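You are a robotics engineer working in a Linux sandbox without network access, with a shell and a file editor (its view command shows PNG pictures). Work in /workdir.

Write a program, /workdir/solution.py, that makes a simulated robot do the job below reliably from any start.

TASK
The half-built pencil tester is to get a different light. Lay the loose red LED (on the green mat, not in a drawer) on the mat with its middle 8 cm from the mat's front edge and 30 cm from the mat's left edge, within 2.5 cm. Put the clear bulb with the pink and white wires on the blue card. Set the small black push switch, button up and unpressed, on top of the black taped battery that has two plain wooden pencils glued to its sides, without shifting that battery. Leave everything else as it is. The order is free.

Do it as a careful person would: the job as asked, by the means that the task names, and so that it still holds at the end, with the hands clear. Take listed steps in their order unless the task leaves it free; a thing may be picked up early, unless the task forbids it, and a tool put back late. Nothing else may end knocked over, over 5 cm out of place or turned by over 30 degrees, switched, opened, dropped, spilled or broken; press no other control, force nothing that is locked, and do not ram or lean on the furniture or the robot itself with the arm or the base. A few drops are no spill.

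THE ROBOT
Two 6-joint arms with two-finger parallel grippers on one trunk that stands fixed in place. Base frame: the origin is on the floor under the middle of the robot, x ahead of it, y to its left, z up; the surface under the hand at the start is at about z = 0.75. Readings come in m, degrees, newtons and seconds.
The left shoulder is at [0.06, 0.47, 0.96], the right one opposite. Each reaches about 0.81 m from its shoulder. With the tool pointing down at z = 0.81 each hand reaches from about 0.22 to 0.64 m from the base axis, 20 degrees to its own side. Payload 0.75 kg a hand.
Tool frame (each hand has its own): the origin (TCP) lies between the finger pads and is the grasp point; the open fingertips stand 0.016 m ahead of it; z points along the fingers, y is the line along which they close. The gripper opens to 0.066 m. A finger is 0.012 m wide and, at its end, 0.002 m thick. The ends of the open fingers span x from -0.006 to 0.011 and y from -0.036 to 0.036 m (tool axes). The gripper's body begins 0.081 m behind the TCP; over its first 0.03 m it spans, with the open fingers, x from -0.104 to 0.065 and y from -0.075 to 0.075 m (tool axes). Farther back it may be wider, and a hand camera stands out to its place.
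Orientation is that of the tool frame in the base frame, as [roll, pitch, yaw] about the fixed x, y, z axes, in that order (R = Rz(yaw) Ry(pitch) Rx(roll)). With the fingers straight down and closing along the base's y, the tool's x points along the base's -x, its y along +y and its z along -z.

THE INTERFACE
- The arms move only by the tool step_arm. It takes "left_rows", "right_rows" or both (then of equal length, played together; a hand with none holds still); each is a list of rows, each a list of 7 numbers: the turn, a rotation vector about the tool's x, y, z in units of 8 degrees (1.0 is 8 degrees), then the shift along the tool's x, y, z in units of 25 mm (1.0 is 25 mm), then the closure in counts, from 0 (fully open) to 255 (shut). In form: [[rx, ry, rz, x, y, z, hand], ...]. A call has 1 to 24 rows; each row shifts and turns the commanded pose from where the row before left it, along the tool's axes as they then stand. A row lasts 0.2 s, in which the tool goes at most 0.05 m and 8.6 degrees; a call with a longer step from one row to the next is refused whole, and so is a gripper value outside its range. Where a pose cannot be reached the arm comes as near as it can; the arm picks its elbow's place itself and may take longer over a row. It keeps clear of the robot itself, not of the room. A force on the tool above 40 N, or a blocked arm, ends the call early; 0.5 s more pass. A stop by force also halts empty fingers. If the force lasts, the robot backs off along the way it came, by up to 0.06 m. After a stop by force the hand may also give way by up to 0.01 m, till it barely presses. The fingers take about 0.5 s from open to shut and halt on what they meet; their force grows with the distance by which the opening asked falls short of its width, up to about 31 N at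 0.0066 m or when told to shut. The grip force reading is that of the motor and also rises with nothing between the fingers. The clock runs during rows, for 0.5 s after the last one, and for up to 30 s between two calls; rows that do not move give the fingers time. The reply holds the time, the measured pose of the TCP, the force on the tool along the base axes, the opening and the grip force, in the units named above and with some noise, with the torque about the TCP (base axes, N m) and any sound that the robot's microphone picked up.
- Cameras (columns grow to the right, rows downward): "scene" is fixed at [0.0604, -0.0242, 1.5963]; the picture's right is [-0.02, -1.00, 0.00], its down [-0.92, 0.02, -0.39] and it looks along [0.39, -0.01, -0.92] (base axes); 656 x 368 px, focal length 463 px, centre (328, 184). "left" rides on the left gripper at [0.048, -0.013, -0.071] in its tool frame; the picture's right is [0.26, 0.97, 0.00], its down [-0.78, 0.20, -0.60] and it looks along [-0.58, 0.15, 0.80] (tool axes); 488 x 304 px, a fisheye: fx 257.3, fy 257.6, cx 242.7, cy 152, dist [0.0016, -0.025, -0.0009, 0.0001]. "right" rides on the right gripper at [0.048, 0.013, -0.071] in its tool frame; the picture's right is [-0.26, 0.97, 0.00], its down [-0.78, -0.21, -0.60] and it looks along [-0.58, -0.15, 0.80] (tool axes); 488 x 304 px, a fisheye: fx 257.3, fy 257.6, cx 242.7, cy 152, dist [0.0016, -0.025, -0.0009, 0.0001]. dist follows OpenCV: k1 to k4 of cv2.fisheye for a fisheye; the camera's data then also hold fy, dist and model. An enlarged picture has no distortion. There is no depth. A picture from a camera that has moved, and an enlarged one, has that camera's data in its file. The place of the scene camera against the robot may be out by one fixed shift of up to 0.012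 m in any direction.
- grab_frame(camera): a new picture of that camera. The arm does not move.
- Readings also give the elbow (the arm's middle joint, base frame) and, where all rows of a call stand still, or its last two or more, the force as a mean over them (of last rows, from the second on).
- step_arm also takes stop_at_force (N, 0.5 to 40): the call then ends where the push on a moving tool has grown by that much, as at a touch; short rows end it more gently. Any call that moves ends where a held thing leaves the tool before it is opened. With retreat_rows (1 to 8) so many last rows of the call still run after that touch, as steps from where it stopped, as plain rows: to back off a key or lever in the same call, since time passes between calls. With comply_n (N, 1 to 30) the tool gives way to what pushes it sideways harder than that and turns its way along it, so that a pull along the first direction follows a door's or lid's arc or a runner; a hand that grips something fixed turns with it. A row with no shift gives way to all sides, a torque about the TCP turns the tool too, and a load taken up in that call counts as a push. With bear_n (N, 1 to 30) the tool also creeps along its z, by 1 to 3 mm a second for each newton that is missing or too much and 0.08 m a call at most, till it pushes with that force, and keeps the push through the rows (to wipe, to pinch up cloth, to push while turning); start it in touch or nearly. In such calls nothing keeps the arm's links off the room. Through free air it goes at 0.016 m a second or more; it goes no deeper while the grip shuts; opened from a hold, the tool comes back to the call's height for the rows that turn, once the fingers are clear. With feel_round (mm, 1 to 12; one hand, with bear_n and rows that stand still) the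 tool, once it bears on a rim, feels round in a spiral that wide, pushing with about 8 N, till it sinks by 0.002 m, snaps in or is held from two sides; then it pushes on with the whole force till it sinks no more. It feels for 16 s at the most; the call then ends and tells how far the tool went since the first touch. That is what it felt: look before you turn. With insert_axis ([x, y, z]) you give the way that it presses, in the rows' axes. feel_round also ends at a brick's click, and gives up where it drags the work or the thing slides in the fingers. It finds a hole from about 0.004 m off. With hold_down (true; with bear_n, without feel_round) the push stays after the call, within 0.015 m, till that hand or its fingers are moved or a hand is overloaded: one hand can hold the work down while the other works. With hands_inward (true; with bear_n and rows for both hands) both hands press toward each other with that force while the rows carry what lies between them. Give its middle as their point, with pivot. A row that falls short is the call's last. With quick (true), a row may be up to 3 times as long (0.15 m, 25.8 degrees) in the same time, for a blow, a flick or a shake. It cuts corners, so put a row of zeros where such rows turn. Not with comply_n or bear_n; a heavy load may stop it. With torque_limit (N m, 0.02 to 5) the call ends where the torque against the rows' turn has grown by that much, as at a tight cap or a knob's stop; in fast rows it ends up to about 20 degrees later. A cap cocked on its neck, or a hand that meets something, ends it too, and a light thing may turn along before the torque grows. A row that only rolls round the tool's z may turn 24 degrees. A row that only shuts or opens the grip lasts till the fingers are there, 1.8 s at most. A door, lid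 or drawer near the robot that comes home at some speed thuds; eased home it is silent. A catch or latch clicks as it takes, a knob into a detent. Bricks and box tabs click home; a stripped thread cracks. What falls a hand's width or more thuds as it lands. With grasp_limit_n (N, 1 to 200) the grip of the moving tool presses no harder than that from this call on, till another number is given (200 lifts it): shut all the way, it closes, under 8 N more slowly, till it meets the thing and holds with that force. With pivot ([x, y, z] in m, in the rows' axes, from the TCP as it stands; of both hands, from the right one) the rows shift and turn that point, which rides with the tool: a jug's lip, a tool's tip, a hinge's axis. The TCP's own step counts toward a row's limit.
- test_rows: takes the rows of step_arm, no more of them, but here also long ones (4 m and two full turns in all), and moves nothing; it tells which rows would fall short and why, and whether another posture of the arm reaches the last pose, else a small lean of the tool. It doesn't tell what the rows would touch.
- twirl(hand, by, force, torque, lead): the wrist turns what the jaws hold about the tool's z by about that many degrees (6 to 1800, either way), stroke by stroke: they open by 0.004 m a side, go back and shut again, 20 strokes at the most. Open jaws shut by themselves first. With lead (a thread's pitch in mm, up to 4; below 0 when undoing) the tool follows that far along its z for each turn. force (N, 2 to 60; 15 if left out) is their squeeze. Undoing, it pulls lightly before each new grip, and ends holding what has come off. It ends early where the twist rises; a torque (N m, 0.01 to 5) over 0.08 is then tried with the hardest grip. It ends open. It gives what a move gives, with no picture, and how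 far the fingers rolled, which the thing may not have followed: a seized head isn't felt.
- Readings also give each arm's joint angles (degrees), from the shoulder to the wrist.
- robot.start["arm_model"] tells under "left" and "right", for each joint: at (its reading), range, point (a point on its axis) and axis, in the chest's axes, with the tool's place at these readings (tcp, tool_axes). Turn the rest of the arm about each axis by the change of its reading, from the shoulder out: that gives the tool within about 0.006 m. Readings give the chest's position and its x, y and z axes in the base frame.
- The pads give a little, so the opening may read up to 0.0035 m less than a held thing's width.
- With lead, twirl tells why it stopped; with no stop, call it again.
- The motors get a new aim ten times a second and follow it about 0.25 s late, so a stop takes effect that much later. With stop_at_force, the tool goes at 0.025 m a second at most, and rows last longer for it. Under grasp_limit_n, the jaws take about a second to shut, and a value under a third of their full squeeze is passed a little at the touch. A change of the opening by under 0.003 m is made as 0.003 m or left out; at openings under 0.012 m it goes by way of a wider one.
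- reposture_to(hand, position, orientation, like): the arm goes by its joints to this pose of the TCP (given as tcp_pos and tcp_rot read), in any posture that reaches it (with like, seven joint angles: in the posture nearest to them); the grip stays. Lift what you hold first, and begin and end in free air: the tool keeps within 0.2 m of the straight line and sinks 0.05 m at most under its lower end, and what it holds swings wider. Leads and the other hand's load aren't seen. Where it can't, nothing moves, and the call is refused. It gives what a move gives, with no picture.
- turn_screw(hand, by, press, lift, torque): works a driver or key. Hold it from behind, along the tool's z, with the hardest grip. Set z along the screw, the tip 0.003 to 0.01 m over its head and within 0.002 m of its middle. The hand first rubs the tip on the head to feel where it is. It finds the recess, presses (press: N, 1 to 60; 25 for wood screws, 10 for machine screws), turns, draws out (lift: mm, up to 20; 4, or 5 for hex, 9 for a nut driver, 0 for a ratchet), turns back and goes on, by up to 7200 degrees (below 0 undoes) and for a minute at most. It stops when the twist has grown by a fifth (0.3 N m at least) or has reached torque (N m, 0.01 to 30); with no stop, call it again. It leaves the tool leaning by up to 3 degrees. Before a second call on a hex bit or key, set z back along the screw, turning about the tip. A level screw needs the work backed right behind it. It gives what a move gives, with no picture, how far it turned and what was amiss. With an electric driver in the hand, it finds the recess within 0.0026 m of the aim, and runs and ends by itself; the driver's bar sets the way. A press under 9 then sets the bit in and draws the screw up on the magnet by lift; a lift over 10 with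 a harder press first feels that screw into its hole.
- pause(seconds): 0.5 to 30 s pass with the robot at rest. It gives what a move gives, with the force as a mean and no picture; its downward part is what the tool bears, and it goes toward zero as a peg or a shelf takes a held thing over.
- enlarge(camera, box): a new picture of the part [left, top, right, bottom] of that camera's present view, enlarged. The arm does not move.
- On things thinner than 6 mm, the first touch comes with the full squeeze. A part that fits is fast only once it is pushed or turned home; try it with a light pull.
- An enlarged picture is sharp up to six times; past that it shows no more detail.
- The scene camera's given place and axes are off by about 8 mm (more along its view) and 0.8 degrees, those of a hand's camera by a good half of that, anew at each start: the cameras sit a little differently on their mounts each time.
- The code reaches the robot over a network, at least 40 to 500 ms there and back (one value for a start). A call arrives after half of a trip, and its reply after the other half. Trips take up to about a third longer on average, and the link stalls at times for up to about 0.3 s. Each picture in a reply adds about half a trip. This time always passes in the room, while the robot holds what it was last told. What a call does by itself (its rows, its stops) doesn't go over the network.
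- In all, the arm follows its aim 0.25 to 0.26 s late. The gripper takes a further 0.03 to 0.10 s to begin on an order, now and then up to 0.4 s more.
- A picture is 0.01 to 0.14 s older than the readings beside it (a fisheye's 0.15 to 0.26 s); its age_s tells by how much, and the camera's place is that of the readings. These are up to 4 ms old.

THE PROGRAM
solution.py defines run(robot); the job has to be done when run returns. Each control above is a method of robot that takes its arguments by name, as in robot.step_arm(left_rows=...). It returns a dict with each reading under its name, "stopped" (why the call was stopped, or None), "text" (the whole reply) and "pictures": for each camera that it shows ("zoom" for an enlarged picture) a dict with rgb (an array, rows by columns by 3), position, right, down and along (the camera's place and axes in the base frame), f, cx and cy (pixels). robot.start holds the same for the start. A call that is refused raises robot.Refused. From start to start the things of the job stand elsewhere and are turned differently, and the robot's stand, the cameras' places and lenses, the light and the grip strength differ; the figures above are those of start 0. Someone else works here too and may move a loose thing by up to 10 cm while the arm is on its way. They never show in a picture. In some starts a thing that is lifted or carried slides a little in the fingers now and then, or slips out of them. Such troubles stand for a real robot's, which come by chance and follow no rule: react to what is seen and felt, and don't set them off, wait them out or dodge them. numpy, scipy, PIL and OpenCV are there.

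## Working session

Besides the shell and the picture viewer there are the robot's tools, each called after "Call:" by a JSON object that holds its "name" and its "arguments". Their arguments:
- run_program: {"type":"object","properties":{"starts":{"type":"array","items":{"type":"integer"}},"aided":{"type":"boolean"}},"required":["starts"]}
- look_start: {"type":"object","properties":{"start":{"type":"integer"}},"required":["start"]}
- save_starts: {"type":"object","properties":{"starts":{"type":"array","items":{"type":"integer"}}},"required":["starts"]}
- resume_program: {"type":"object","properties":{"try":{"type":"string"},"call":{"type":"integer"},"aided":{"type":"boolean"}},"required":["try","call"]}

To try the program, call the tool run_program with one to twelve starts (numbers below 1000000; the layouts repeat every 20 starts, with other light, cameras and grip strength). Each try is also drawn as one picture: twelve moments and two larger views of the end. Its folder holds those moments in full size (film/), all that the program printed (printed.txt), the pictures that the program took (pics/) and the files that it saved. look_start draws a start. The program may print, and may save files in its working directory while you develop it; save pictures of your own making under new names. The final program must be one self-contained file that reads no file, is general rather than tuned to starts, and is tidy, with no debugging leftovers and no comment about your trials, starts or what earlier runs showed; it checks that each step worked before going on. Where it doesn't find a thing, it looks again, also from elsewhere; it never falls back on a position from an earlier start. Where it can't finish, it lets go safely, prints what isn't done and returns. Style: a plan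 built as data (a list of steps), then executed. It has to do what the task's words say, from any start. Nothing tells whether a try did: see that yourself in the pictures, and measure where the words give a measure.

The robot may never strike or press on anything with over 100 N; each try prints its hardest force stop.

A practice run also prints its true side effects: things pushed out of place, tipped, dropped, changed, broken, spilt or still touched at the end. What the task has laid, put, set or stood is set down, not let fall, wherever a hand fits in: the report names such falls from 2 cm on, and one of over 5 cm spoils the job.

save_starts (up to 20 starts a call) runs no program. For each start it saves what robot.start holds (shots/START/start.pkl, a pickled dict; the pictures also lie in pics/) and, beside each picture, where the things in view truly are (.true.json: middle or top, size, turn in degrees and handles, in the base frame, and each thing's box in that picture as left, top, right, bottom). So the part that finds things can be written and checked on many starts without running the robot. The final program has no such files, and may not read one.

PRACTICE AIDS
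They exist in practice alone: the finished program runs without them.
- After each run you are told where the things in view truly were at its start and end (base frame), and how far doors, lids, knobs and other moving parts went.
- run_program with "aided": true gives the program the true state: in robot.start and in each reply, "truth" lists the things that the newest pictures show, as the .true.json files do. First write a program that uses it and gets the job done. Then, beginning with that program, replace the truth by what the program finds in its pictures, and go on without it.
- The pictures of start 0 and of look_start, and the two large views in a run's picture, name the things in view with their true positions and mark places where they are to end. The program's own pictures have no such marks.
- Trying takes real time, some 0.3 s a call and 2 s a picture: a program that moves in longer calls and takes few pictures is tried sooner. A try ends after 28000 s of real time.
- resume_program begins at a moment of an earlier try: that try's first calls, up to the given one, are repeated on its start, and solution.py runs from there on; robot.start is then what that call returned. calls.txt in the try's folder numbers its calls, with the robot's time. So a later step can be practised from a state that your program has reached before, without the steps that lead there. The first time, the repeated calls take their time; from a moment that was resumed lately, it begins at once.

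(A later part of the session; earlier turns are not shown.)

View /workdir/v/sc0.png

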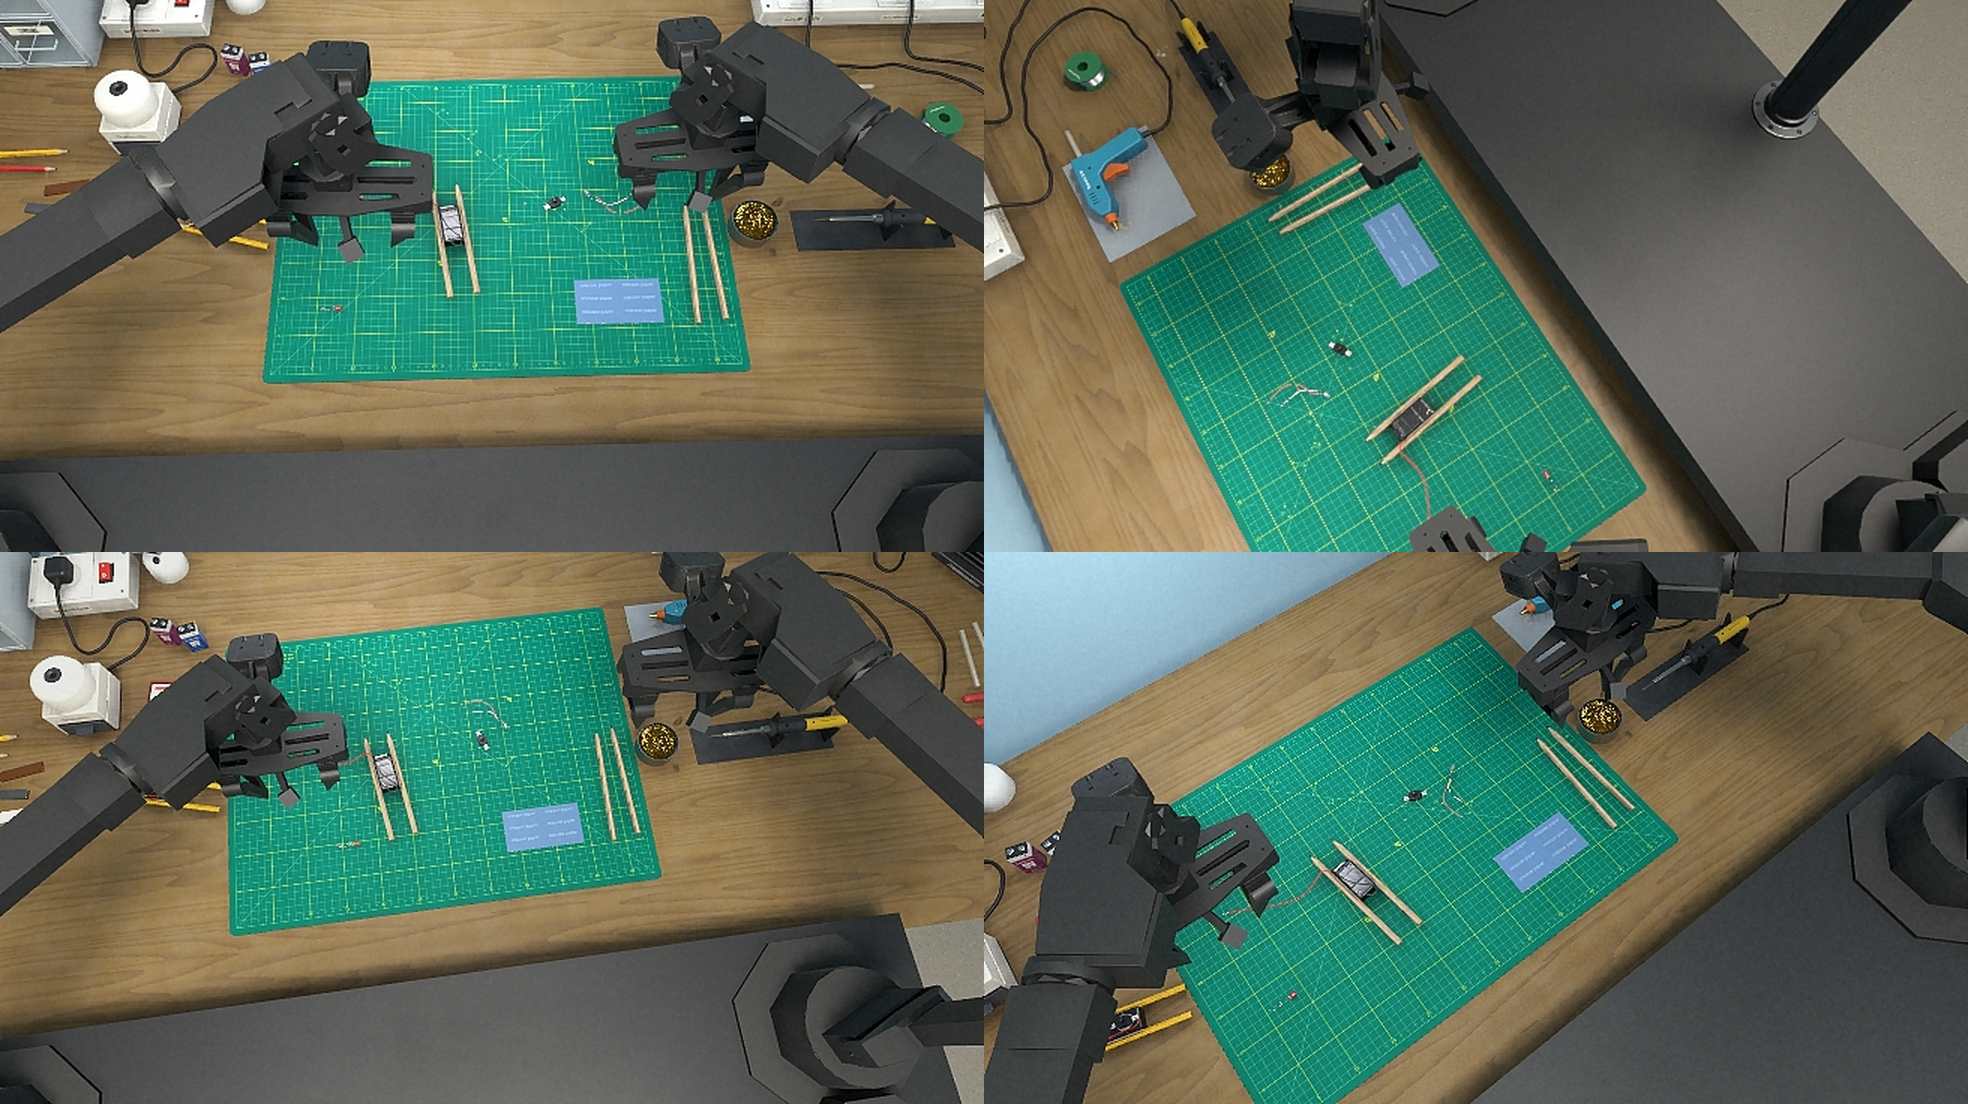

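View /workdir/v/sc1.png

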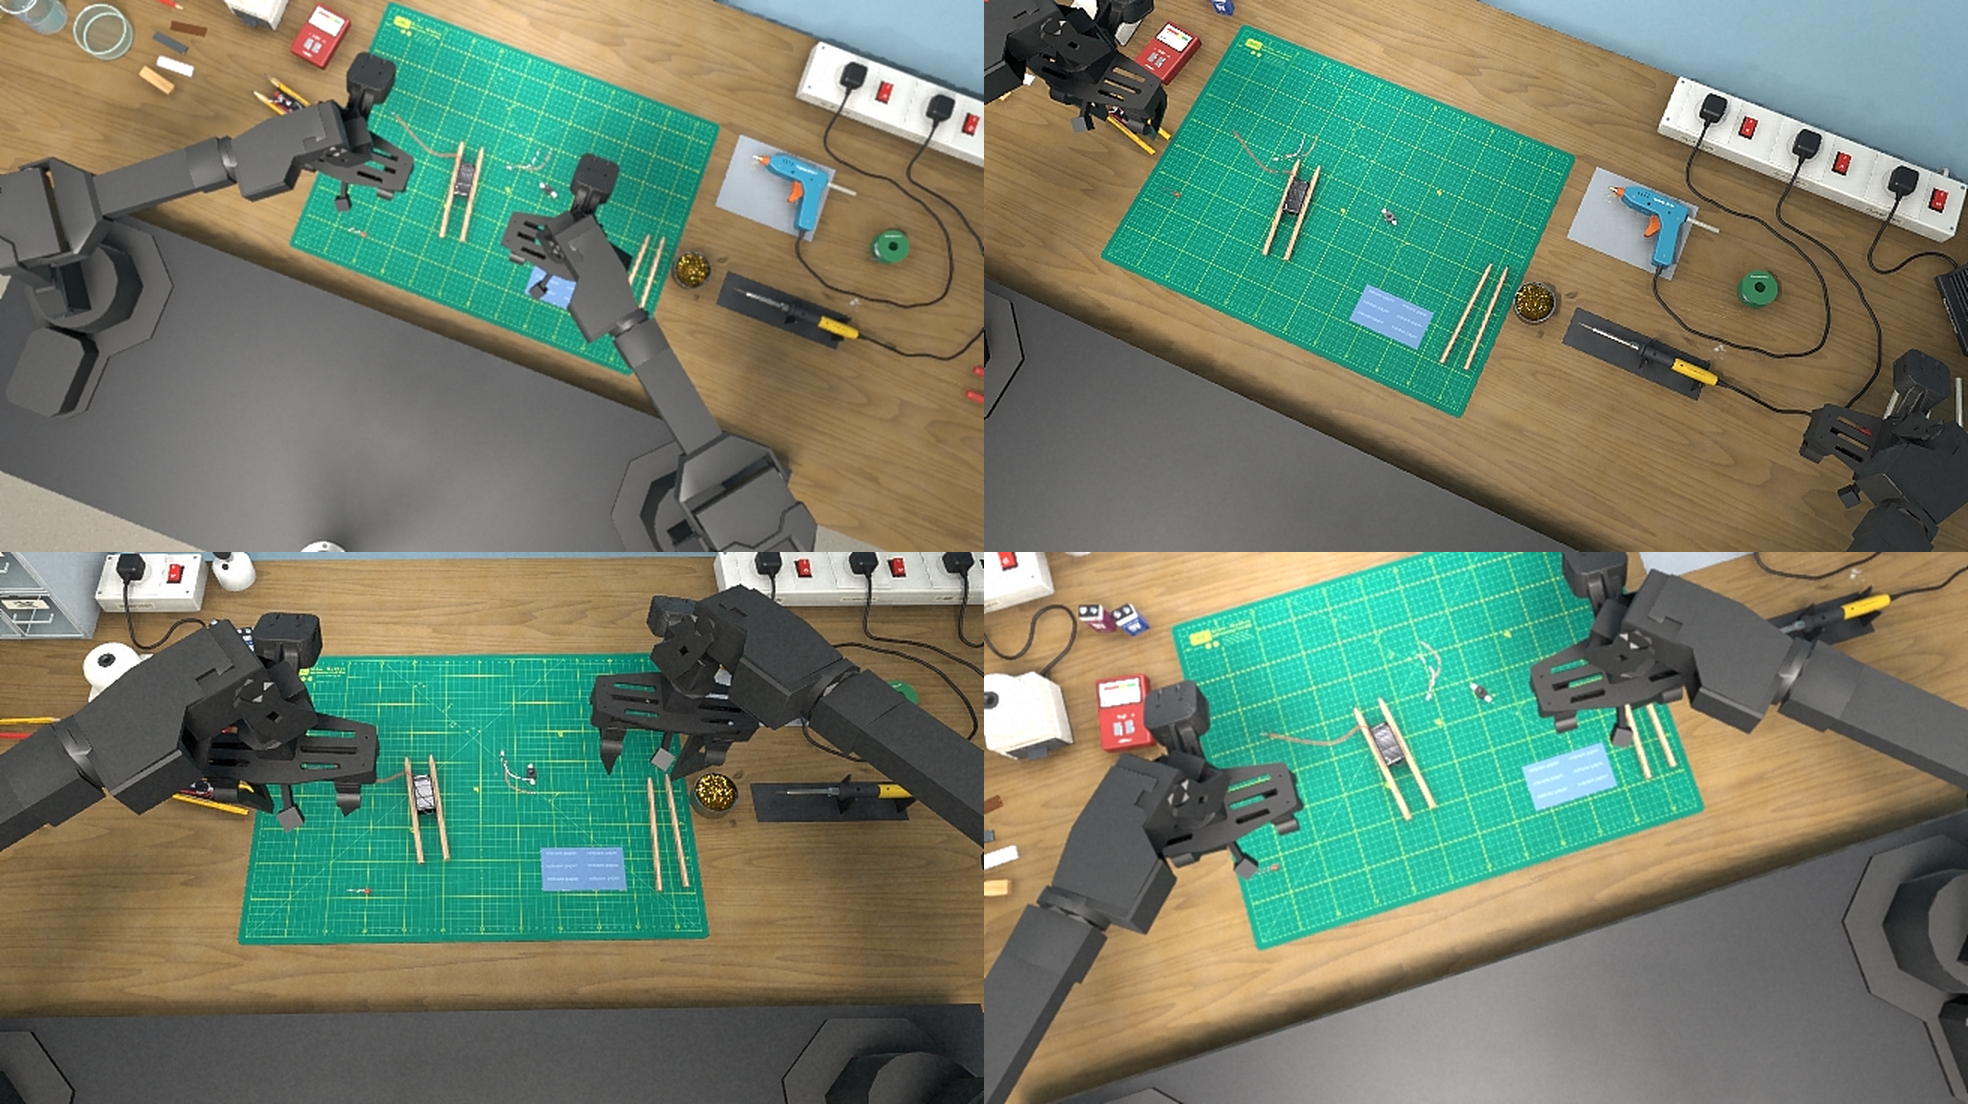

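View /workdir/v/sc2.png

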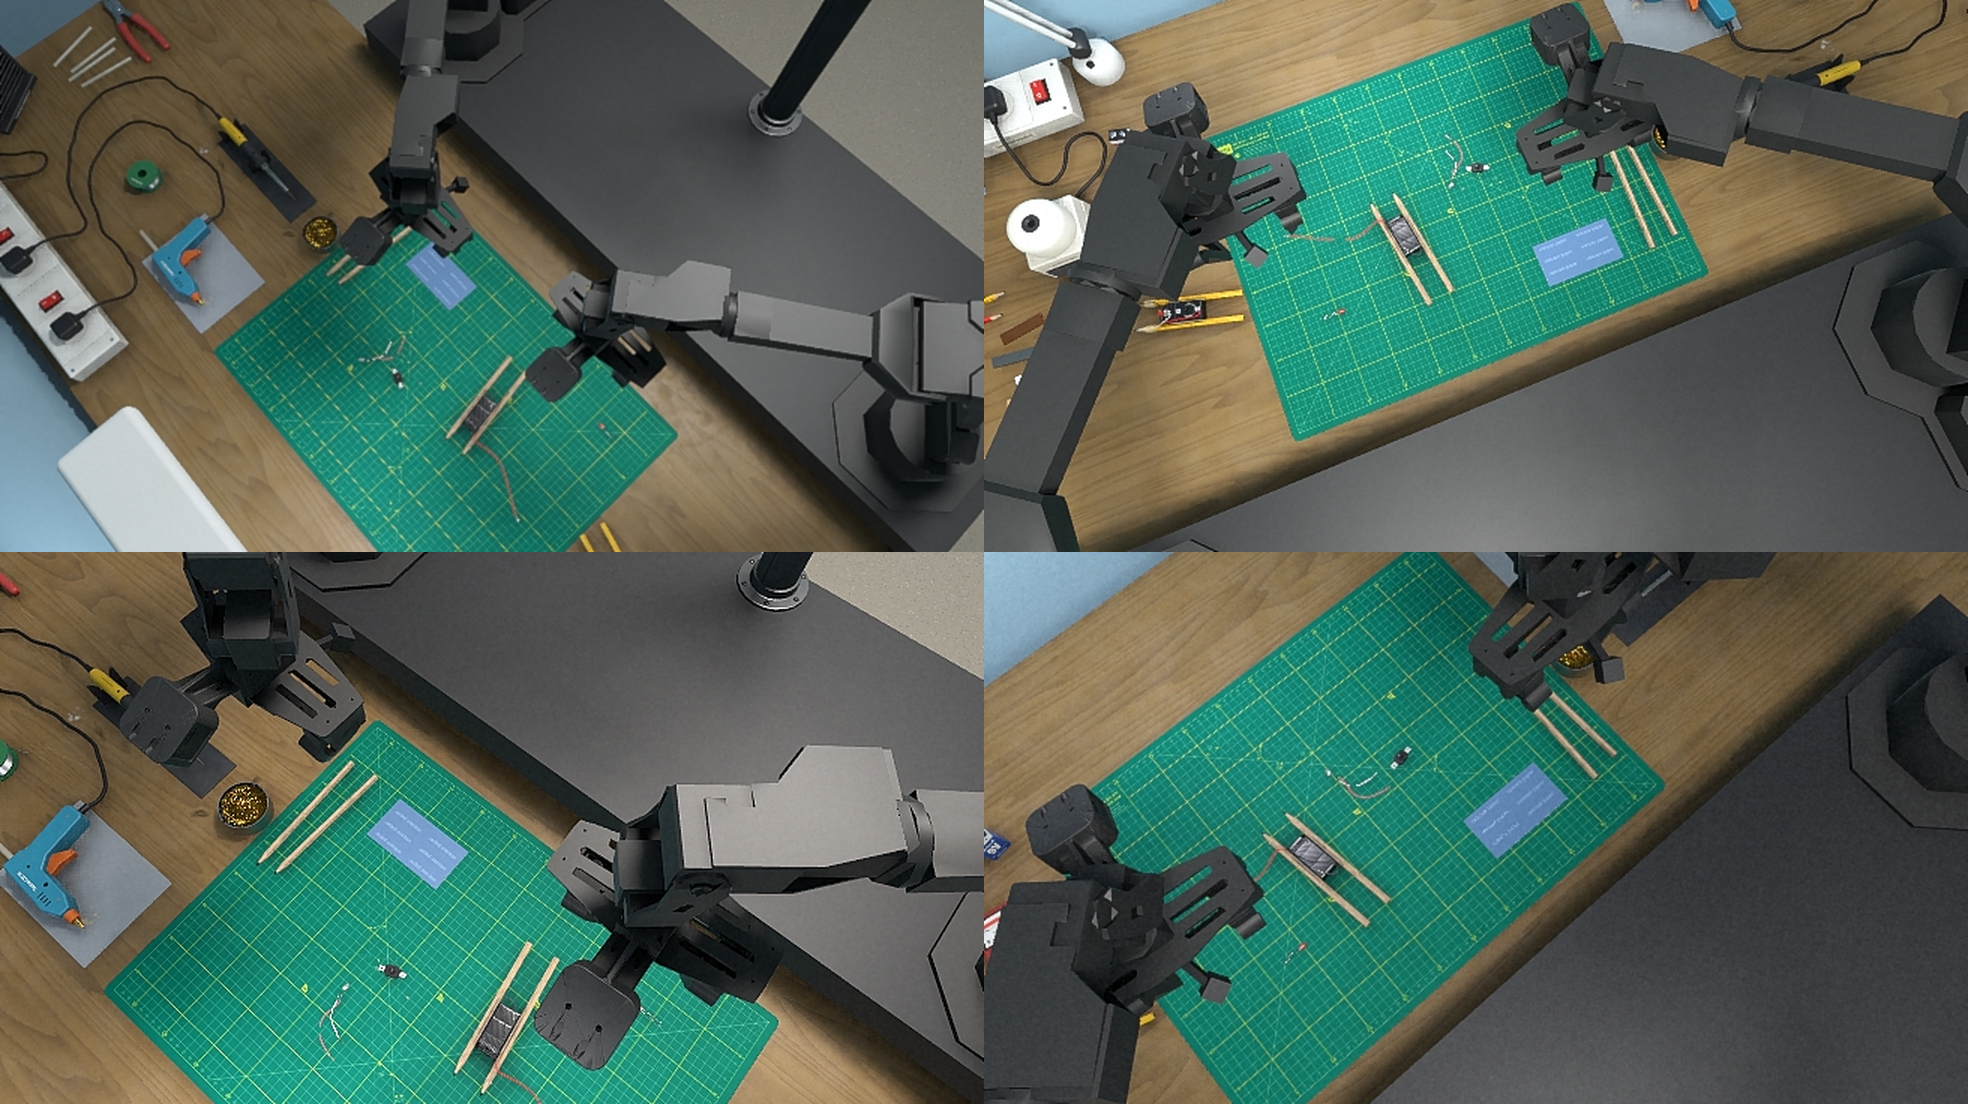

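View /workdir/v/sc3.png

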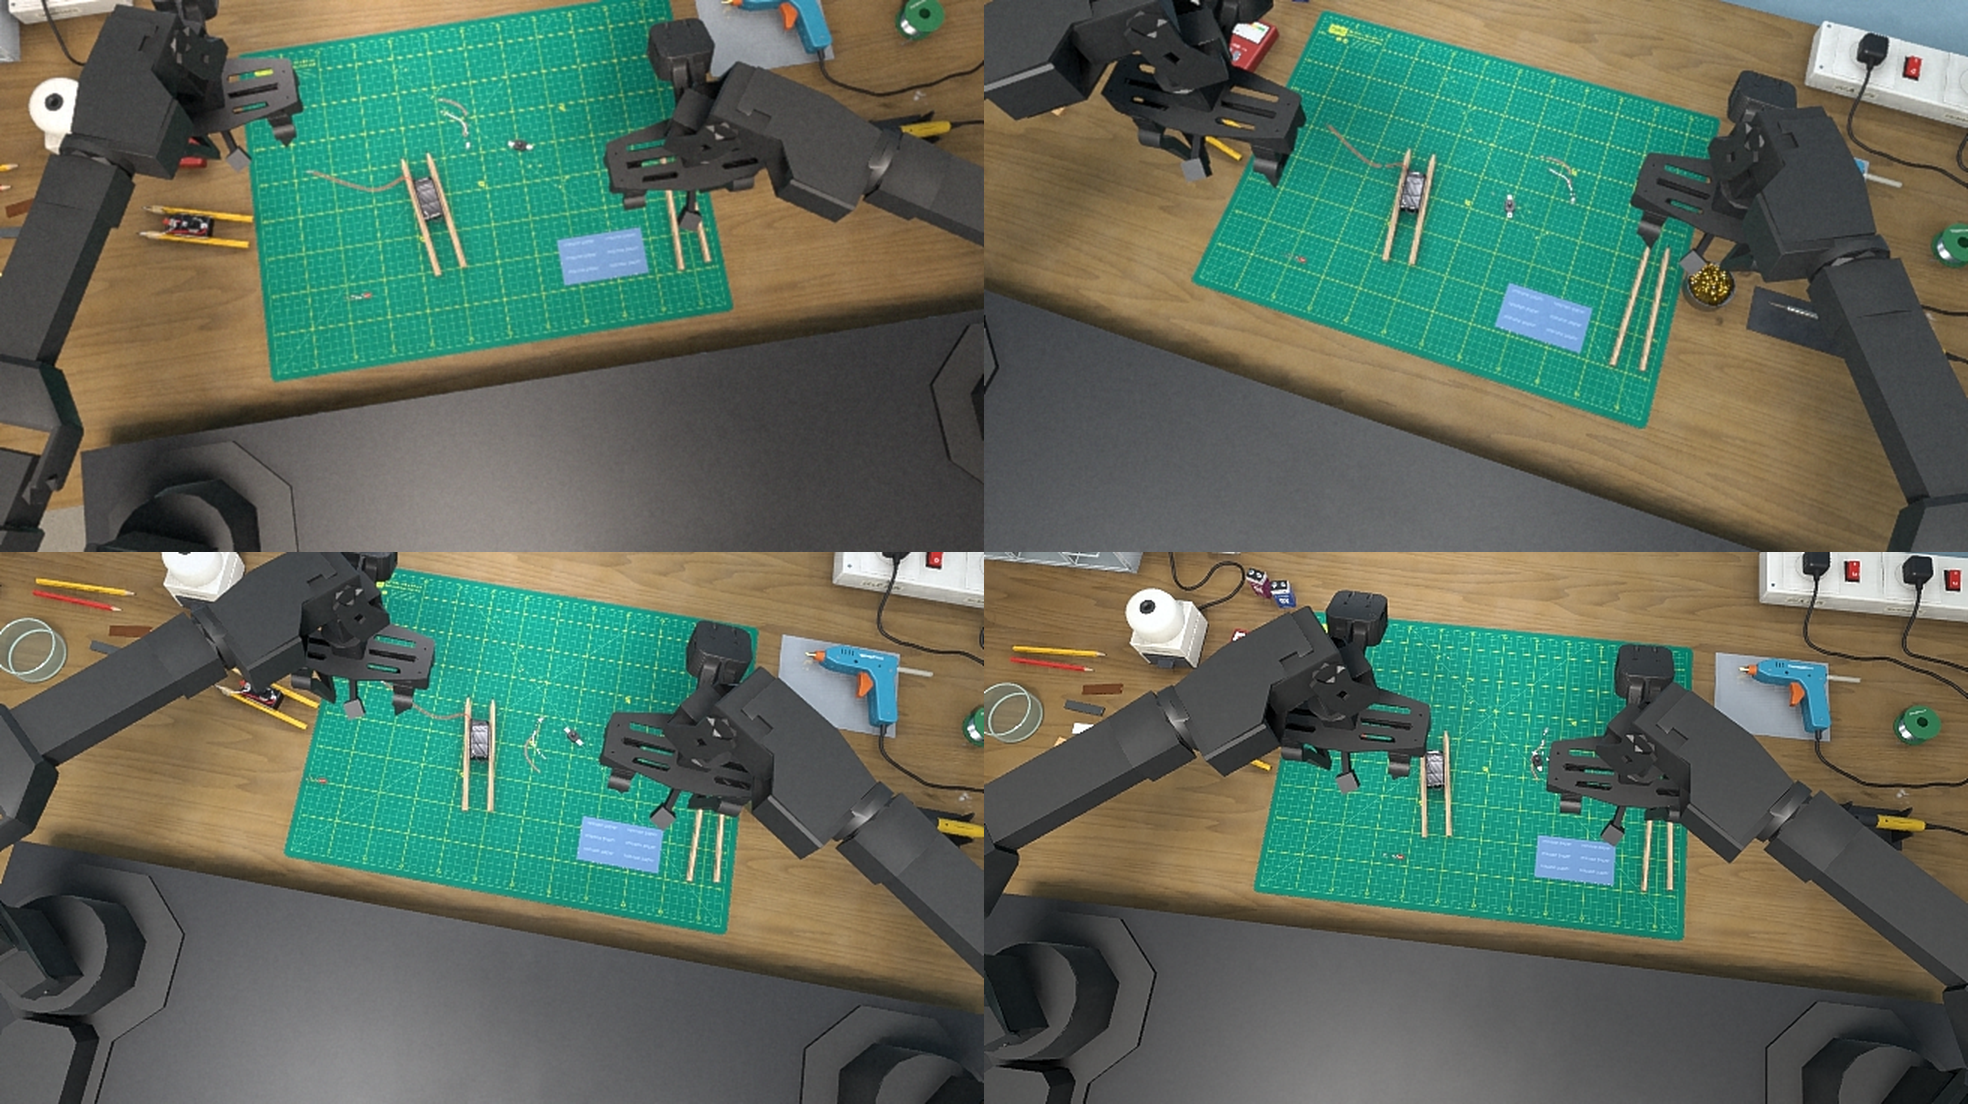

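View /workdir/v/sc4.png

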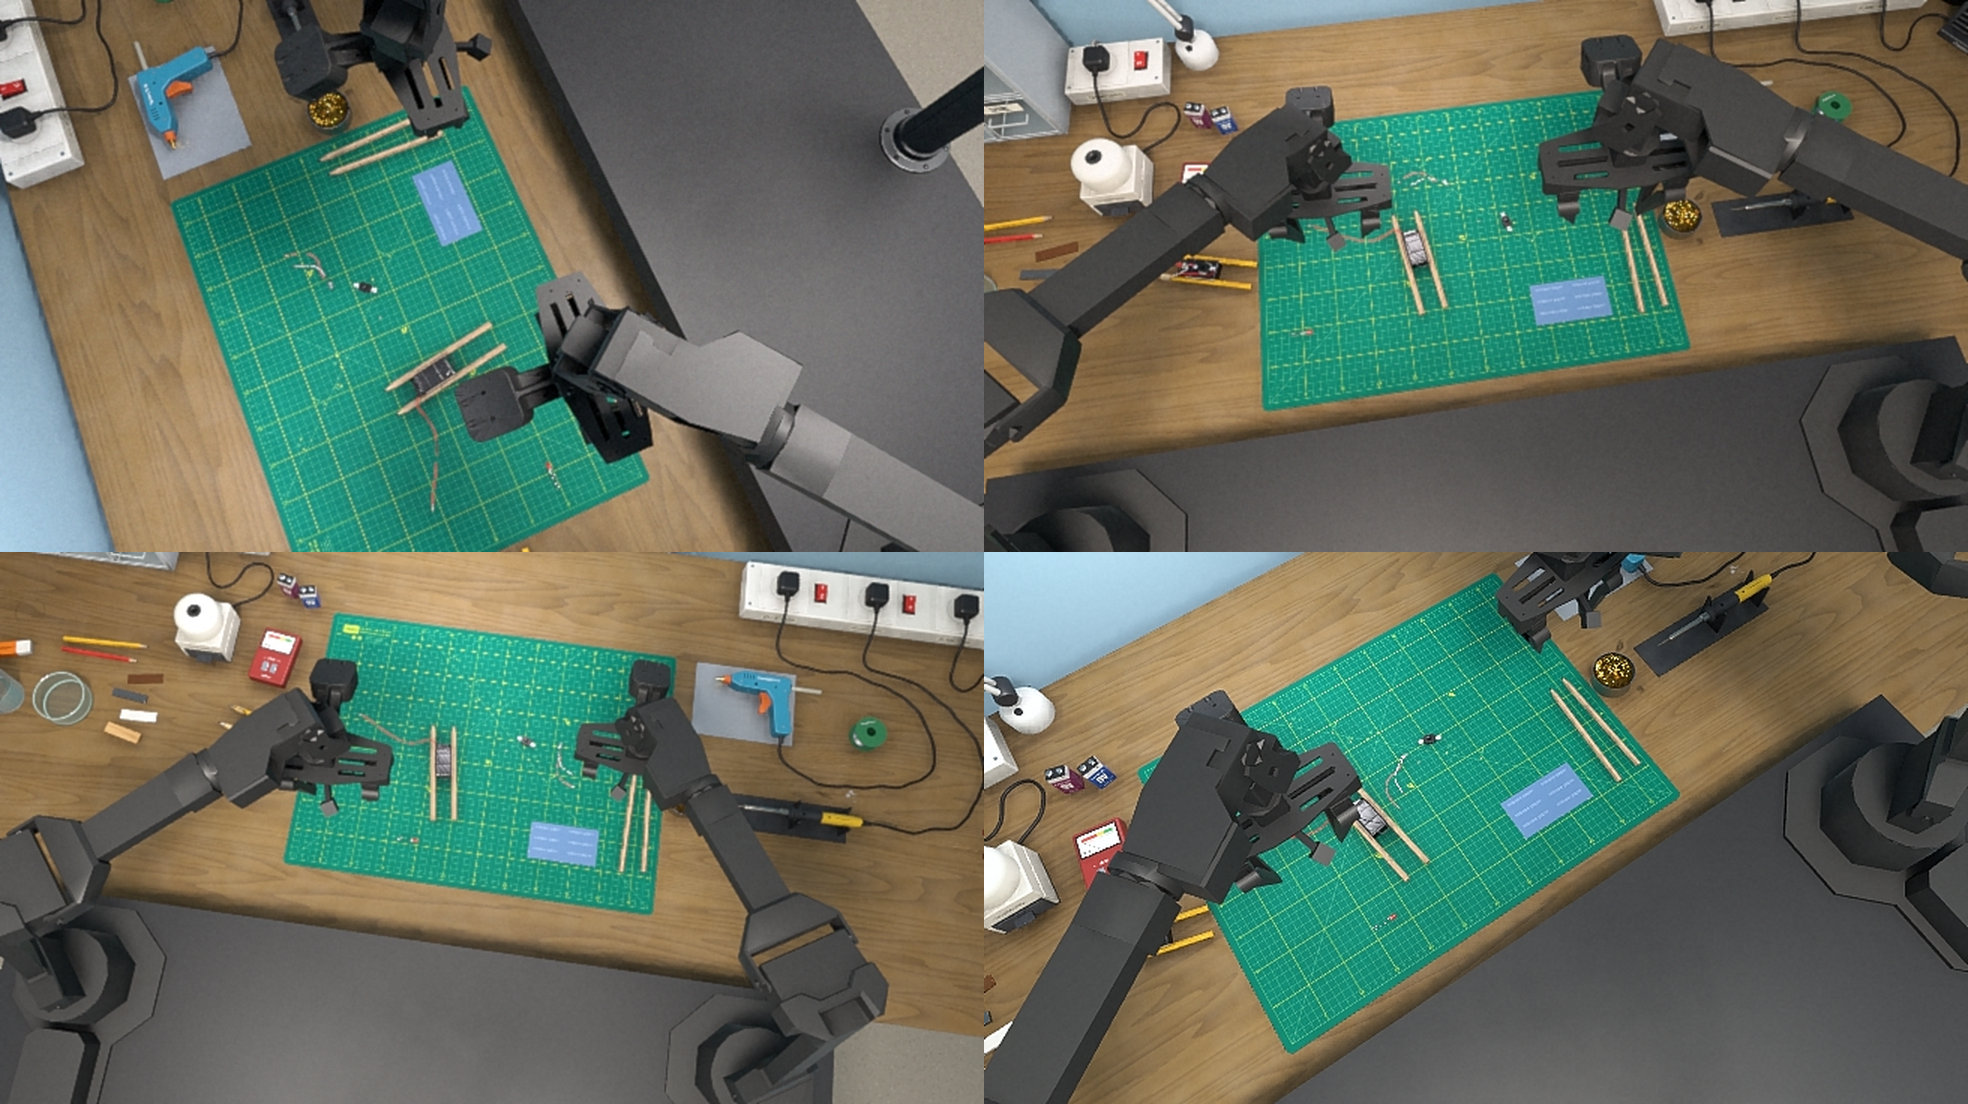

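```bash
cd /workdir; cat > dev/base.py <<'E'
import numpy as np, cv2, pickle, time
from scipy.spatial.transform import Rotation as Rot
def rpy(r): return Rot.from_euler('xyz', r, degrees=True).as_matrix()
DOWN=np.diag([-1.,1,-1])
def down(yaw): return Rot.from_euler('z',yaw,degrees=True).as_matrix()@DOWN
def rows_between(p0,R0,p1,R1,grip,step=0.04,ang=8.0,n=None):
    rv=Rot.from_matrix(R0.T@R1).as_rotvec(degrees=True)
    if n is None: n=max(1,int(np.ceil(max(np.linalg.norm(p1-p0)/step,np.linalg.norm(rv)/ang))))
    rows=[];R=R0.copy();dR=Rot.from_rotvec(rv/n,degrees=True).as_matrix()
    for i in range(n):
        rows.append([*(rv/n/8),*(R.T@(p1-p0)/n/0.025),grip]); R=R@dR
    return [[float(x) for x in r] for r in rows]
def project(pic,P):
    d=np.asarray(P,float)-pic['position']
    x,y,z=d@pic['right'],d@pic['down'],d@pic['along']
    if pic.get('model')=='fisheye':
        r=np.hypot(x,y);th=np.arctan2(r,z);k=pic['dist']
        td=th*(1+k[0]*th**2+k[1]*th**4+k[2]*th**6+k[3]*th**8)
        s=td/np.maximum(r,1e-9)
        return np.stack([pic['cx']+pic['f']*x*s,pic['cy']+pic['fy']*y*s],-1)
    return np.stack([pic['cx']+pic['f']*x/z,pic['cy']+pic['f']*y/z],-1)
E
cat dev/base.py > solution.py; cat >> solution.py <<'E'
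def run(robot):
    st=robot.start
    print(st.keys())
    print(st.get('truth'))
    cmd={h:[np.array(st[h+'_tcp_pos']),rpy(st[h+'_tcp_rot'])] for h in('left','right')}
    log=[]
    def go(h,p,R,grip=0,**k):
        rows=rows_between(cmd[h][0],cmd[h][1],np.array(p,float),R,grip)
        r=robot.step_arm(**{h+'_rows':rows},**k)
        cmd[h]=[np.array(p,float),R]
        print(h,p,'->',r[h+'_tcp_pos'],r[h+'_tcp_rot'],r[h+'_ft_force'],r['stopped'],r['time_s'],list(r['pictures']))
        log.append(r)
        return r
    r=go('left',[0.36,0.42,1.0],down(0))
    print(r['text'])
    r=go('right',[0.36,-0.42,1.0],down(0))
    r=robot.grab_frame(camera='scene'); log.append(r)
    print(r['text'])
    pic=r['pictures']['scene']
    for P in ([0.368,0.18,0.756],[0.51,-0.16,0.756],[0.477,0.023,0.762]):
        u,v=project(pic,P)
        r=robot.enlarge(camera='scene',box=[int(u-55),int(v-31),int(u+55),int(v+31)]); log.append(r)
        print(r['text']); print({k:(v if k!='rgb' else v.shape) for k,v in r['pictures']['zoom'].items()})
    for P in ([0.513,-0.117,0.83],[0.513,-0.2,0.83],[0.477,0.023,0.84]):
        r=go('right',P,down(0))
        r=robot.grab_frame(camera='right'); log.append(r)
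        pic=r['pictures']['right']
        u,v=project(pic,[P[0],P[1],0.756])
        r=robot.enlarge(camera='right',box=[int(u-80),int(max(0,v-50)),int(u+80),int(max(0,v-50)+100)]); log.append(r)
        print(r['text']); print({k:(v if k!='rgb' else v.shape) for k,v in r['pictures']['zoom'].items()})
    r=go('right',[0.36,-0.42,1.0],down(0))
    P=[0.368,0.18,0.81]
    r=go('left',P,down(0))
    r=robot.grab_frame(camera='left'); log.append(r)
    pic=r['pictures']['left']
    u,v=project(pic,[P[0],P[1],0.756])
    r=robot.enlarge(camera='left',box=[int(u-80),int(max(0,v-50)),int(u+80),int(max(0,v-50)+100)]); log.append(r)
    r=go('left',P,down(0),255)
    r=robot.pause(seconds=1);print(r['text'])
    r=robot.grab_frame(camera='left'); log.append(r)
    print(r.get('truth'))
    pickle.dump(log,open('log.pkl','wb'))
E
```

```text
(no output)
```

Call:
{"name": "run_program", "arguments": {"starts": [0], "aided": true}}

```text
start 0: the program ran to its end; ended at 23 s after 22 calls; force stops 0; side effects: none; picture: runs/002_start0/film.png
truly, at the start (base frame, m): push switch middle [0.513, -0.117, 0.756], turned -63.0 degrees; taped battery middle [0.477, 0.023, 0.762], turned -81.0 degrees; release card middle [0.37, -0.19, 0.753], turned -90.0 degrees; led middle [0.368, 0.18, 0.756], turned -90.0 degrees; craft mat top [0.424, -0.045, 0.753], turned -90.0 degrees; pencil middle [0.423, -0.29, 0.756], turned -2.0 degrees; pencil middle [0.428, -0.32, 0.756], turned 2.0 degrees; wire middle [0.505, -0.203, 0.754]; brass wool tin middle [0.47, -0.376, 0.766], turned -90.0 degrees; glued pencil middle [0.46, 0.038, 0.762], turned 9.0 degrees; wire middle [0.469, 0.025, 0.772]; craft mat middle [0.499, -0.045, 0.751], turned -90.0 degrees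; glued pencil middle [0.464, 0.003, 0.762], turned 9.0 degrees; battery clip middle [0.503, 0.027, 0.762], turned -81.0 degrees; wire middle [0.517, 0.109, 0.756]; finished pencil tester middle [0.491, 0.331, 0.762], turned -15.0 degrees
truly, at the end (base frame, m): push switch middle [0.513, -0.117, 0.756], turned -63.0 degrees; taped battery middle [0.477, 0.023, 0.762], turned -81.0 degrees; wired led middle [0.524, -0.166, 0.756], turned 34.0 degrees; release card middle [0.37, -0.19, 0.753], turned -90.0 degrees; led middle [0.368, 0.18, 0.756], turned -90.0 degrees; craft mat top [0.424, -0.045, 0.753], turned -90.0 degrees; glued pencil middle [0.46, 0.038, 0.762], turned 9.0 degrees; wire middle [0.517, 0.109, 0.756]; wire middle [0.469, 0.025, 0.772]; glued pencil middle [0.464, 0.003, 0.762], turned 9.0 degrees; finished pencil tester middle [0.491, 0.331, 0.762], turned -15.0 degrees; battery clip middle [0.503, 0.027, 0.762], turned -81.0 degrees; soldering iron middle [0.464, -0.556, 0.784], turned -90.0 degrees; soldering iron stand middle [0.465, -0.54, 0.773], turned -90.0 degrees; craft mat middle [0.499, -0.045, 0.751], turned -90.0 degrees; brass wool tin middle [0.47, -0.376, 0.766], turned -90.0 degrees
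truly, parts that move: push switch button slides from 0 (shut) to 2 (open) mm: -0 at the start, -0 to -0 on the way, -0 at the end
6.1, -4.7]
right_elbow: [0.0789, -0.4711, 1.2649]
chest position: [0.0001, -0.0001, 0.9599]
chest axes: [[1.0, 0.0, 0.0], [0.0, 1.0, 0.0], [0.0, 0.0, 1.0]]
[{'name': 'push switch', 'centre': [0.513, -0.117, 0.756], 'size': [0.031, 0.013, 0.006], 'yaw': -63.0, 'tilt': 0, 'foot_top_z': [0.753, 0.759]}, {'name': 'taped battery', 'centre': [0.477, 0.023, 0.762], 'size': [0.027, 0.018, 0.049], 'yaw': -81.0, 'tilt': 90, 'foot_top_z': [0.753, 0.771]}, {'name': 'wired led', 'centre': [0.524, -0.166, 0.756], 'size': [0.022, 0.01, 0.006], 'yaw': 34.0, 'tilt': 1, 'foot_top_z': [0.753, 0.759]}, {'name': 'release card', 'centre': [0.37, -0.19, 0.753], 'size': [0.11, 0.06, 0.001], 'yaw': -90.0, 'tilt': 0, 'foot_top_z': [0.753, 0.754]}, {'name': 'led', 'centre': [0.368, 0.18, 0.756], 'size': [0.036, 0.005, 0.006], 'yaw': -90.0, 'tilt': 2, 'foot_top_z': [0.753, 0.76]}, {'name': 'craft mat', 'top': [0.424, -0.045, 0.753], 'size': [0.32, 0.18], 'yaw': -90.0}, {'name': 'glued pencil', 'centre': [0.46, 0.038, 0.762], 'size': [0.168, 0.008, 0.007], 'yaw': 9.0, 'tilt': 90, 'foot_top_z': [0.758, 0.766]}, {'name': 'wire', 'centre': [0.517, 0.109, 0.756], 'corners': [[0.543, 0.178, 0.754], [0.543, 0.178, 0.754], [0.504, 0.04, 0.767], [0.504, 0.04, 0.767]], 'top_z': 0.767}, {'name': 'wire', 'centre': [0.469, 0.025, 0.772], 'corners': [[0.505, 0.039, 0.768], [0.504, 0.04, 0.771], [0.445, 0.016, 0.771], [0.448, 0.009, 0.771]], 'top_z': 0.773}, {'name': 'glued pencil', 'centre': [0.464, 0.003, 0.762], 'size': [0.165, 0.008, 0.007], 'yaw': 9.0, 'tilt': 90, 'foot_top_z': [0.758, 0.766]}, {'name': 'finished pencil tester', 'centre': [0.491, 0.331, 0.762], 'size': [0.041, 0.15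, 0.024], 'yaw': -15.0, 'tilt': 0, 'foot_top_z': [0.75, 0.774]}, {'name': 'battery clip', 'centre': [0.503, 0.027, 0.762], 'size': [0.025, 0.013, 0.005], 'yaw': -81.0, 'tilt': 90, 'foot_top_z': [0.756, 0.768]}, {'name': 'soldering iron', 'centre': [0.464, -0.556, 0.784], 'size': [0.223, 0.023, 0.023], 'yaw': -90.0, 'tilt': 5, 'foot_top_z': [0.771, 0.796], 'handles': [[0.464, -0.59, 0.784]]}, {'name': 'soldering iron stand', 'centre': [0.465, -0.54, 0.773], 'size': [0.21, 0.06, 0.046], 'yaw': -90.0, 'tilt': 0, 'foot_top_z': [0.75, 0.796]}, {'name': 'craft mat', 'centre': [0.499, -0.045, 0.751], 'size': [0.6, 0.45, 0.003], 'yaw': -90.0, 'tilt': 0, 'foot_top_z': [0.75, 0.753]}, {'name': 'brass wool tin', 'centre': [0.47, -0.376, 0.766], 'size': [0.06, 0.06, 0.032], 'yaw': -90.0, 'tilt': 0, 'foot_top_z': [0.75, 0.782]}]
```

```bash
cd /workdir; ls runs/002_start0 runs/002_start0/pics; cat runs/002_start0/calls.txt | cut -c1-200; grep -v "^\[{" runs/002_start0/printed.txt | grep -v -E "^(chest|left_|right_)" | cut -c1-600; sed -n 1,25p runs/002_start0/printed.txt | cut -c1-200
```

```text
runs/002_start0:
calls.txt
film
film.png
log.pkl
pics
printed.txt
solution.py

runs/002_start0/pics:
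000_left.json
000_left.png
000_right.json
000_right.png
000_scene.json
000_scene.png
003_scene.json
003_scene.png
004_zoom.json
004_zoom.png
005_zoom.json
005_zoom.png
006_zoom.json
006_zoom.png
008_right.json
008_right.png
009_zoom.json
009_zoom.png
012_right.json
012_right.png
013_zoom.json
013_zoom.png
015_right.json
015_right.png
016_zoom.json
016_zoom.png
020_left.json
020_left.png
021_zoom.json
021_zoom.png
025_left.json
025_left.png
1 2.4 s step_arm
2 4.3 s step_arm
3 4.5 s grab_frame
4 4.8 s enlarge
5 5.0 s enlarge
6 5.3 s enlarge
7 8.1 s step_arm
8 8.3 s grab_frame
9 8.5 s enlarge
10 9.9 s step_arm
11 10.1 s grab_frame
12 10.4 s enlarge
13 12.3 s step_arm
14 12.5 s grab_frame
15 12.9 s enlarge
16 16.5 s step_arm
17 18.8 s step_arm
18 19.0 s grab_frame
19 19.2 s enlarge
20 20.6 s step_arm
21 22.3 s pause
22 22.5 s grab_frame
dict_keys(['stopped', 'text', 'time_s', 'left_tcp_pos', 'left_tcp_rot', 'left_ft_force', 'left_moment', 'left_opening', 'left_grip_force', 'left_joint angles', 'left_elbow', 'right_tcp_pos', 'right_tcp_rot', 'right_ft_force', 'right_moment', 'right_opening', 'right_grip_force', 'right_joint angles', 'right_elbow', 'chest position', 'chest axes', 'truth', 'pictures', 'arm_model'])
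left [0.36, 0.42, 1.0] -> [0.3614, 0.4194, 0.9962] [-179.7, -0.8, 179.8] [14.9, -2.8, 4.4] None 2.4 []
time_s: 2.4
left joints allow a turn about the tool's z of: [180.0, -160.0]
right [0.36, -0.42, 1.0] -> [0.3631, -0.4172, 0.9967] [179.8, -0.6, -179.9] [12.8, 2.0, 0.7] None 4.3 []
taken
5.94 times; it has an f, cx and cy of its own
{'position': array([ 0.0604, -0.0242,  1.5963]), 'right': array([-0.0247, -0.9997,  0.    ]), 'down': array([-0.9212,  0.0228, -0.3884]), 'along': array([ 0.3883, -0.0096, -0.9215]), 'f': 2748.4, 'cx': 980.9, 'cy': 41.5, 'age_s': 0.112, 'rgb': (368, 656, 3)}
5.94 times; it has an f, cx and cy of its own
{'position': array([ 0.0604, -0.0242,  1.5963]), 'right': array([-0.0247, -0.9997,  0.    ]), 'down': array([-0.9212,  0.0228, -0.3884]), 'along': array([ 0.3883, -0.0096, -0.9215]), 'f': 2748.4, 'cx': -28.1, 'cy': 451.1, 'age_s': 0.116, 'rgb': (368, 656, 3)}
5.94 times; it has an f, cx and cy of its own
{'position': array([ 0.0604, -0.0242,  1.5963]), 'right': array([-0.0247, -0.9997,  0.    ]), 'down': array([-0.9212,  0.0228, -0.3884]), 'along': array([ 0.3883, -0.0096, -0.9215]), 'f': 2748.4, 'cx': 500.1, 'cy': 362.1, 'age_s': 0.096, 'rgb': (368, 656, 3)}
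right [0.513, -0.117, 0.83] -> [0.5107, -0.1205, 0.8307] [179.9, 0.0, -179.9] [-21.7, -17.2, -0.6] None 8.1 []
2.67 times; it has an f, cx and cy of its own
{'position': array([ 0.4643, -0.1073,  0.9009]), 'right': array([0.2538, 0.9672, 0.0036]), 'down': array([ 0.7748, -0.2056,  0.5979]), 'along': array([ 0.579 , -0.1489, -0.8016]), 'f': 687.0, 'cx': 229.6, 'cy': 485.9, 'age_s': 0.176, 'rgb': (488, 488, 3)}
right [0.513, -0.2, 0.83] -> [0.51, -0.2015, 0.8141] [-179.1, -1.6, 179.9] [20.9, 12.1, -4.9] None 9.9 []
2.73 times; it has an f, cx and cy of its own
{'position': array([ 0.4644, -0.1884,  0.8858]), 'right': array([ 0.2548,  0.9668, -0.0214]), 'down': array([ 0.7922, -0.1959,  0.5779]), 'along': array([ 0.5545, -0.1642, -0.8158]), 'f': 703.3, 'cx': 223.1, 'cy': 440.3, 'age_s': 0.184, 'rgb': (488, 488, 3)}
right [0.477, 0.023, 0.84] -> [0.4894, -0.0493, 0.8396] [179.9, 0.2, -179.9] [-8.8, -9.0, 2.1] None 12.3 []
1.91 times; it has an f, cx and cy of its own
{'position': array([ 0.4419, -0.037 ,  0.9105]), 'right': array([0.2527, 0.9676, 0.0033]), 'down': array([ 0.7739, -0.2042,  0.5993]), 'along': array([ 0.5806, -0.1489, -0.8005]), 'f': 491.5, 'cx': -53.2, 'cy': 513.7, 'age_s': 0.16, 'rgb': (488, 488, 3)}
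right [0.36, -0.42, 1.0] -> [0.3679, -0.4912, 0.9901] [179.4, -0.4, -179.9] [14.6, -0.7, 1.0] None 16.5 []
left [0.368, 0.18, 0.81] -> [0.3654, 0.1823, 0.8139] [-179.9, -0.3, 180.0] [-9.4, 8.9, 4.5] None 18.8 []
left [0.368, 0.18, 0.81] -> [0.3665, 0.1805, 0.8125] [-179.7, -0.1, 180.0] [-5.6, 5.0, 3.9] None 20.6 []
time_s: 22.3
dict_keys(['stopped', 'text', 'time_s', 'left_tcp_pos', 'left_tcp_rot', 'left_ft_force', 'left_moment', 'left_opening', 'left_grip_force', 'left_joint angles', 'left_elbow', 'right_tcp_pos', 'right_tc
[{'name': 'push switch', 'centre': [0.513, -0.117, 0.756], 'size': [0.031, 0.013, 0.006], 'yaw': -63.0, 'tilt': 0, 'foot_top_z': [0.753, 0.759]}, {'name': 'taped battery', 'centre': [0.477, 0.023, 0.7
left [0.36, 0.42, 1.0] -> [0.3614, 0.4194, 0.9962] [-179.7, -0.8, 179.8] [14.9, -2.8, 4.4] None 2.4 []
time_s: 2.4
left_tcp_pos: [0.3614, 0.4194, 0.9962]
left_tcp_rot: [-179.7, -0.8, 179.8]
left_ft_force: [14.9, -2.8, 4.4]
left_moment: [0.15, 0.4, 0.0]
left_opening: 0.066
left_grip_force: 0.0
left_joint angles: [9.2, -8.2, 0.0, 111.6, 0.5, 77.4, 8.9]
left_elbow: [0.0759, 0.4671, 1.2651]
right_tcp_pos: [0.3992, -0.2173, 0.9801]
right_tcp_rot: [-179.6, -0.4, -179.9]
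right_ft_force: [-1.8, -2.3, -1.2]
right_moment: [0.2, -0.03, 0.01]
right_opening: 0.066
right_grip_force: 0.1
right_joint angles: [36.7, 14.0, 0.0, 86.9, -0.1, 79.7, 36.6]
right_elbow: [0.1652, -0.3919, 1.2369]
left joints allow a turn about the tool's z of: [180.0, -160.0]
chest position: [0.0001, -0.0001, 0.9599]
chest axes: [[1.0, 0.0, 0.0], [0.0, 1.0, 0.0], [0.0, 0.0, 1.0]]
right [0.36, -0.42, 1.0] -> [0.3631, -0.4172, 0.9967] [179.8, -0.6, -179.9] [12.8, 2.0, 0.7] None 4.3 []
taken
```

```bash
cd /workdir; cat > dev/mont.py <<'E'
import sys
from PIL import Image, ImageDraw
def mont(out,files,cols=3,w=None):
    ims=[Image.open(f).convert('RGB') for f in files]
    if w: ims=[i.resize((w,int(i.height*w/i.width)),Image.LANCZOS) for i in ims]
    W=max(i.width for i in ims)
    rows=[ims[i:i+cols] for i in range(0,len(ims),cols)]
    H=[max(i.height for i in r) for r in rows]
    M=Image.new('RGB',(W*cols,sum(H)));y=0;k=0
    for r,h in zip(rows,H):
        for j,i in enumerate(r):
            M.paste(i,(j*W,y)); ImageDraw.Draw(M).text((j*W+3,y+2),'/'.join(files[k].split('/')[-3:]),fill=(255,255,0));k+=1
        y+=h
    M.save(out)
if __name__=='__main__':
    mont(sys.argv[1],sys.argv[4:],int(sys.argv[2]),int(sys.argv[3]) or None)
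E
P=runs/002_start0/pics; python3 dev/mont.py v/a.png 3 0 $P/004_zoom.png $P/005_zoom.png $P/006_zoom.png $P/008_right.png $P/012_right.png $P/025_left.png $P/009_zoom.png $P/013_zoom.png $P/021_zoom.png
```

```text
(no output)
```

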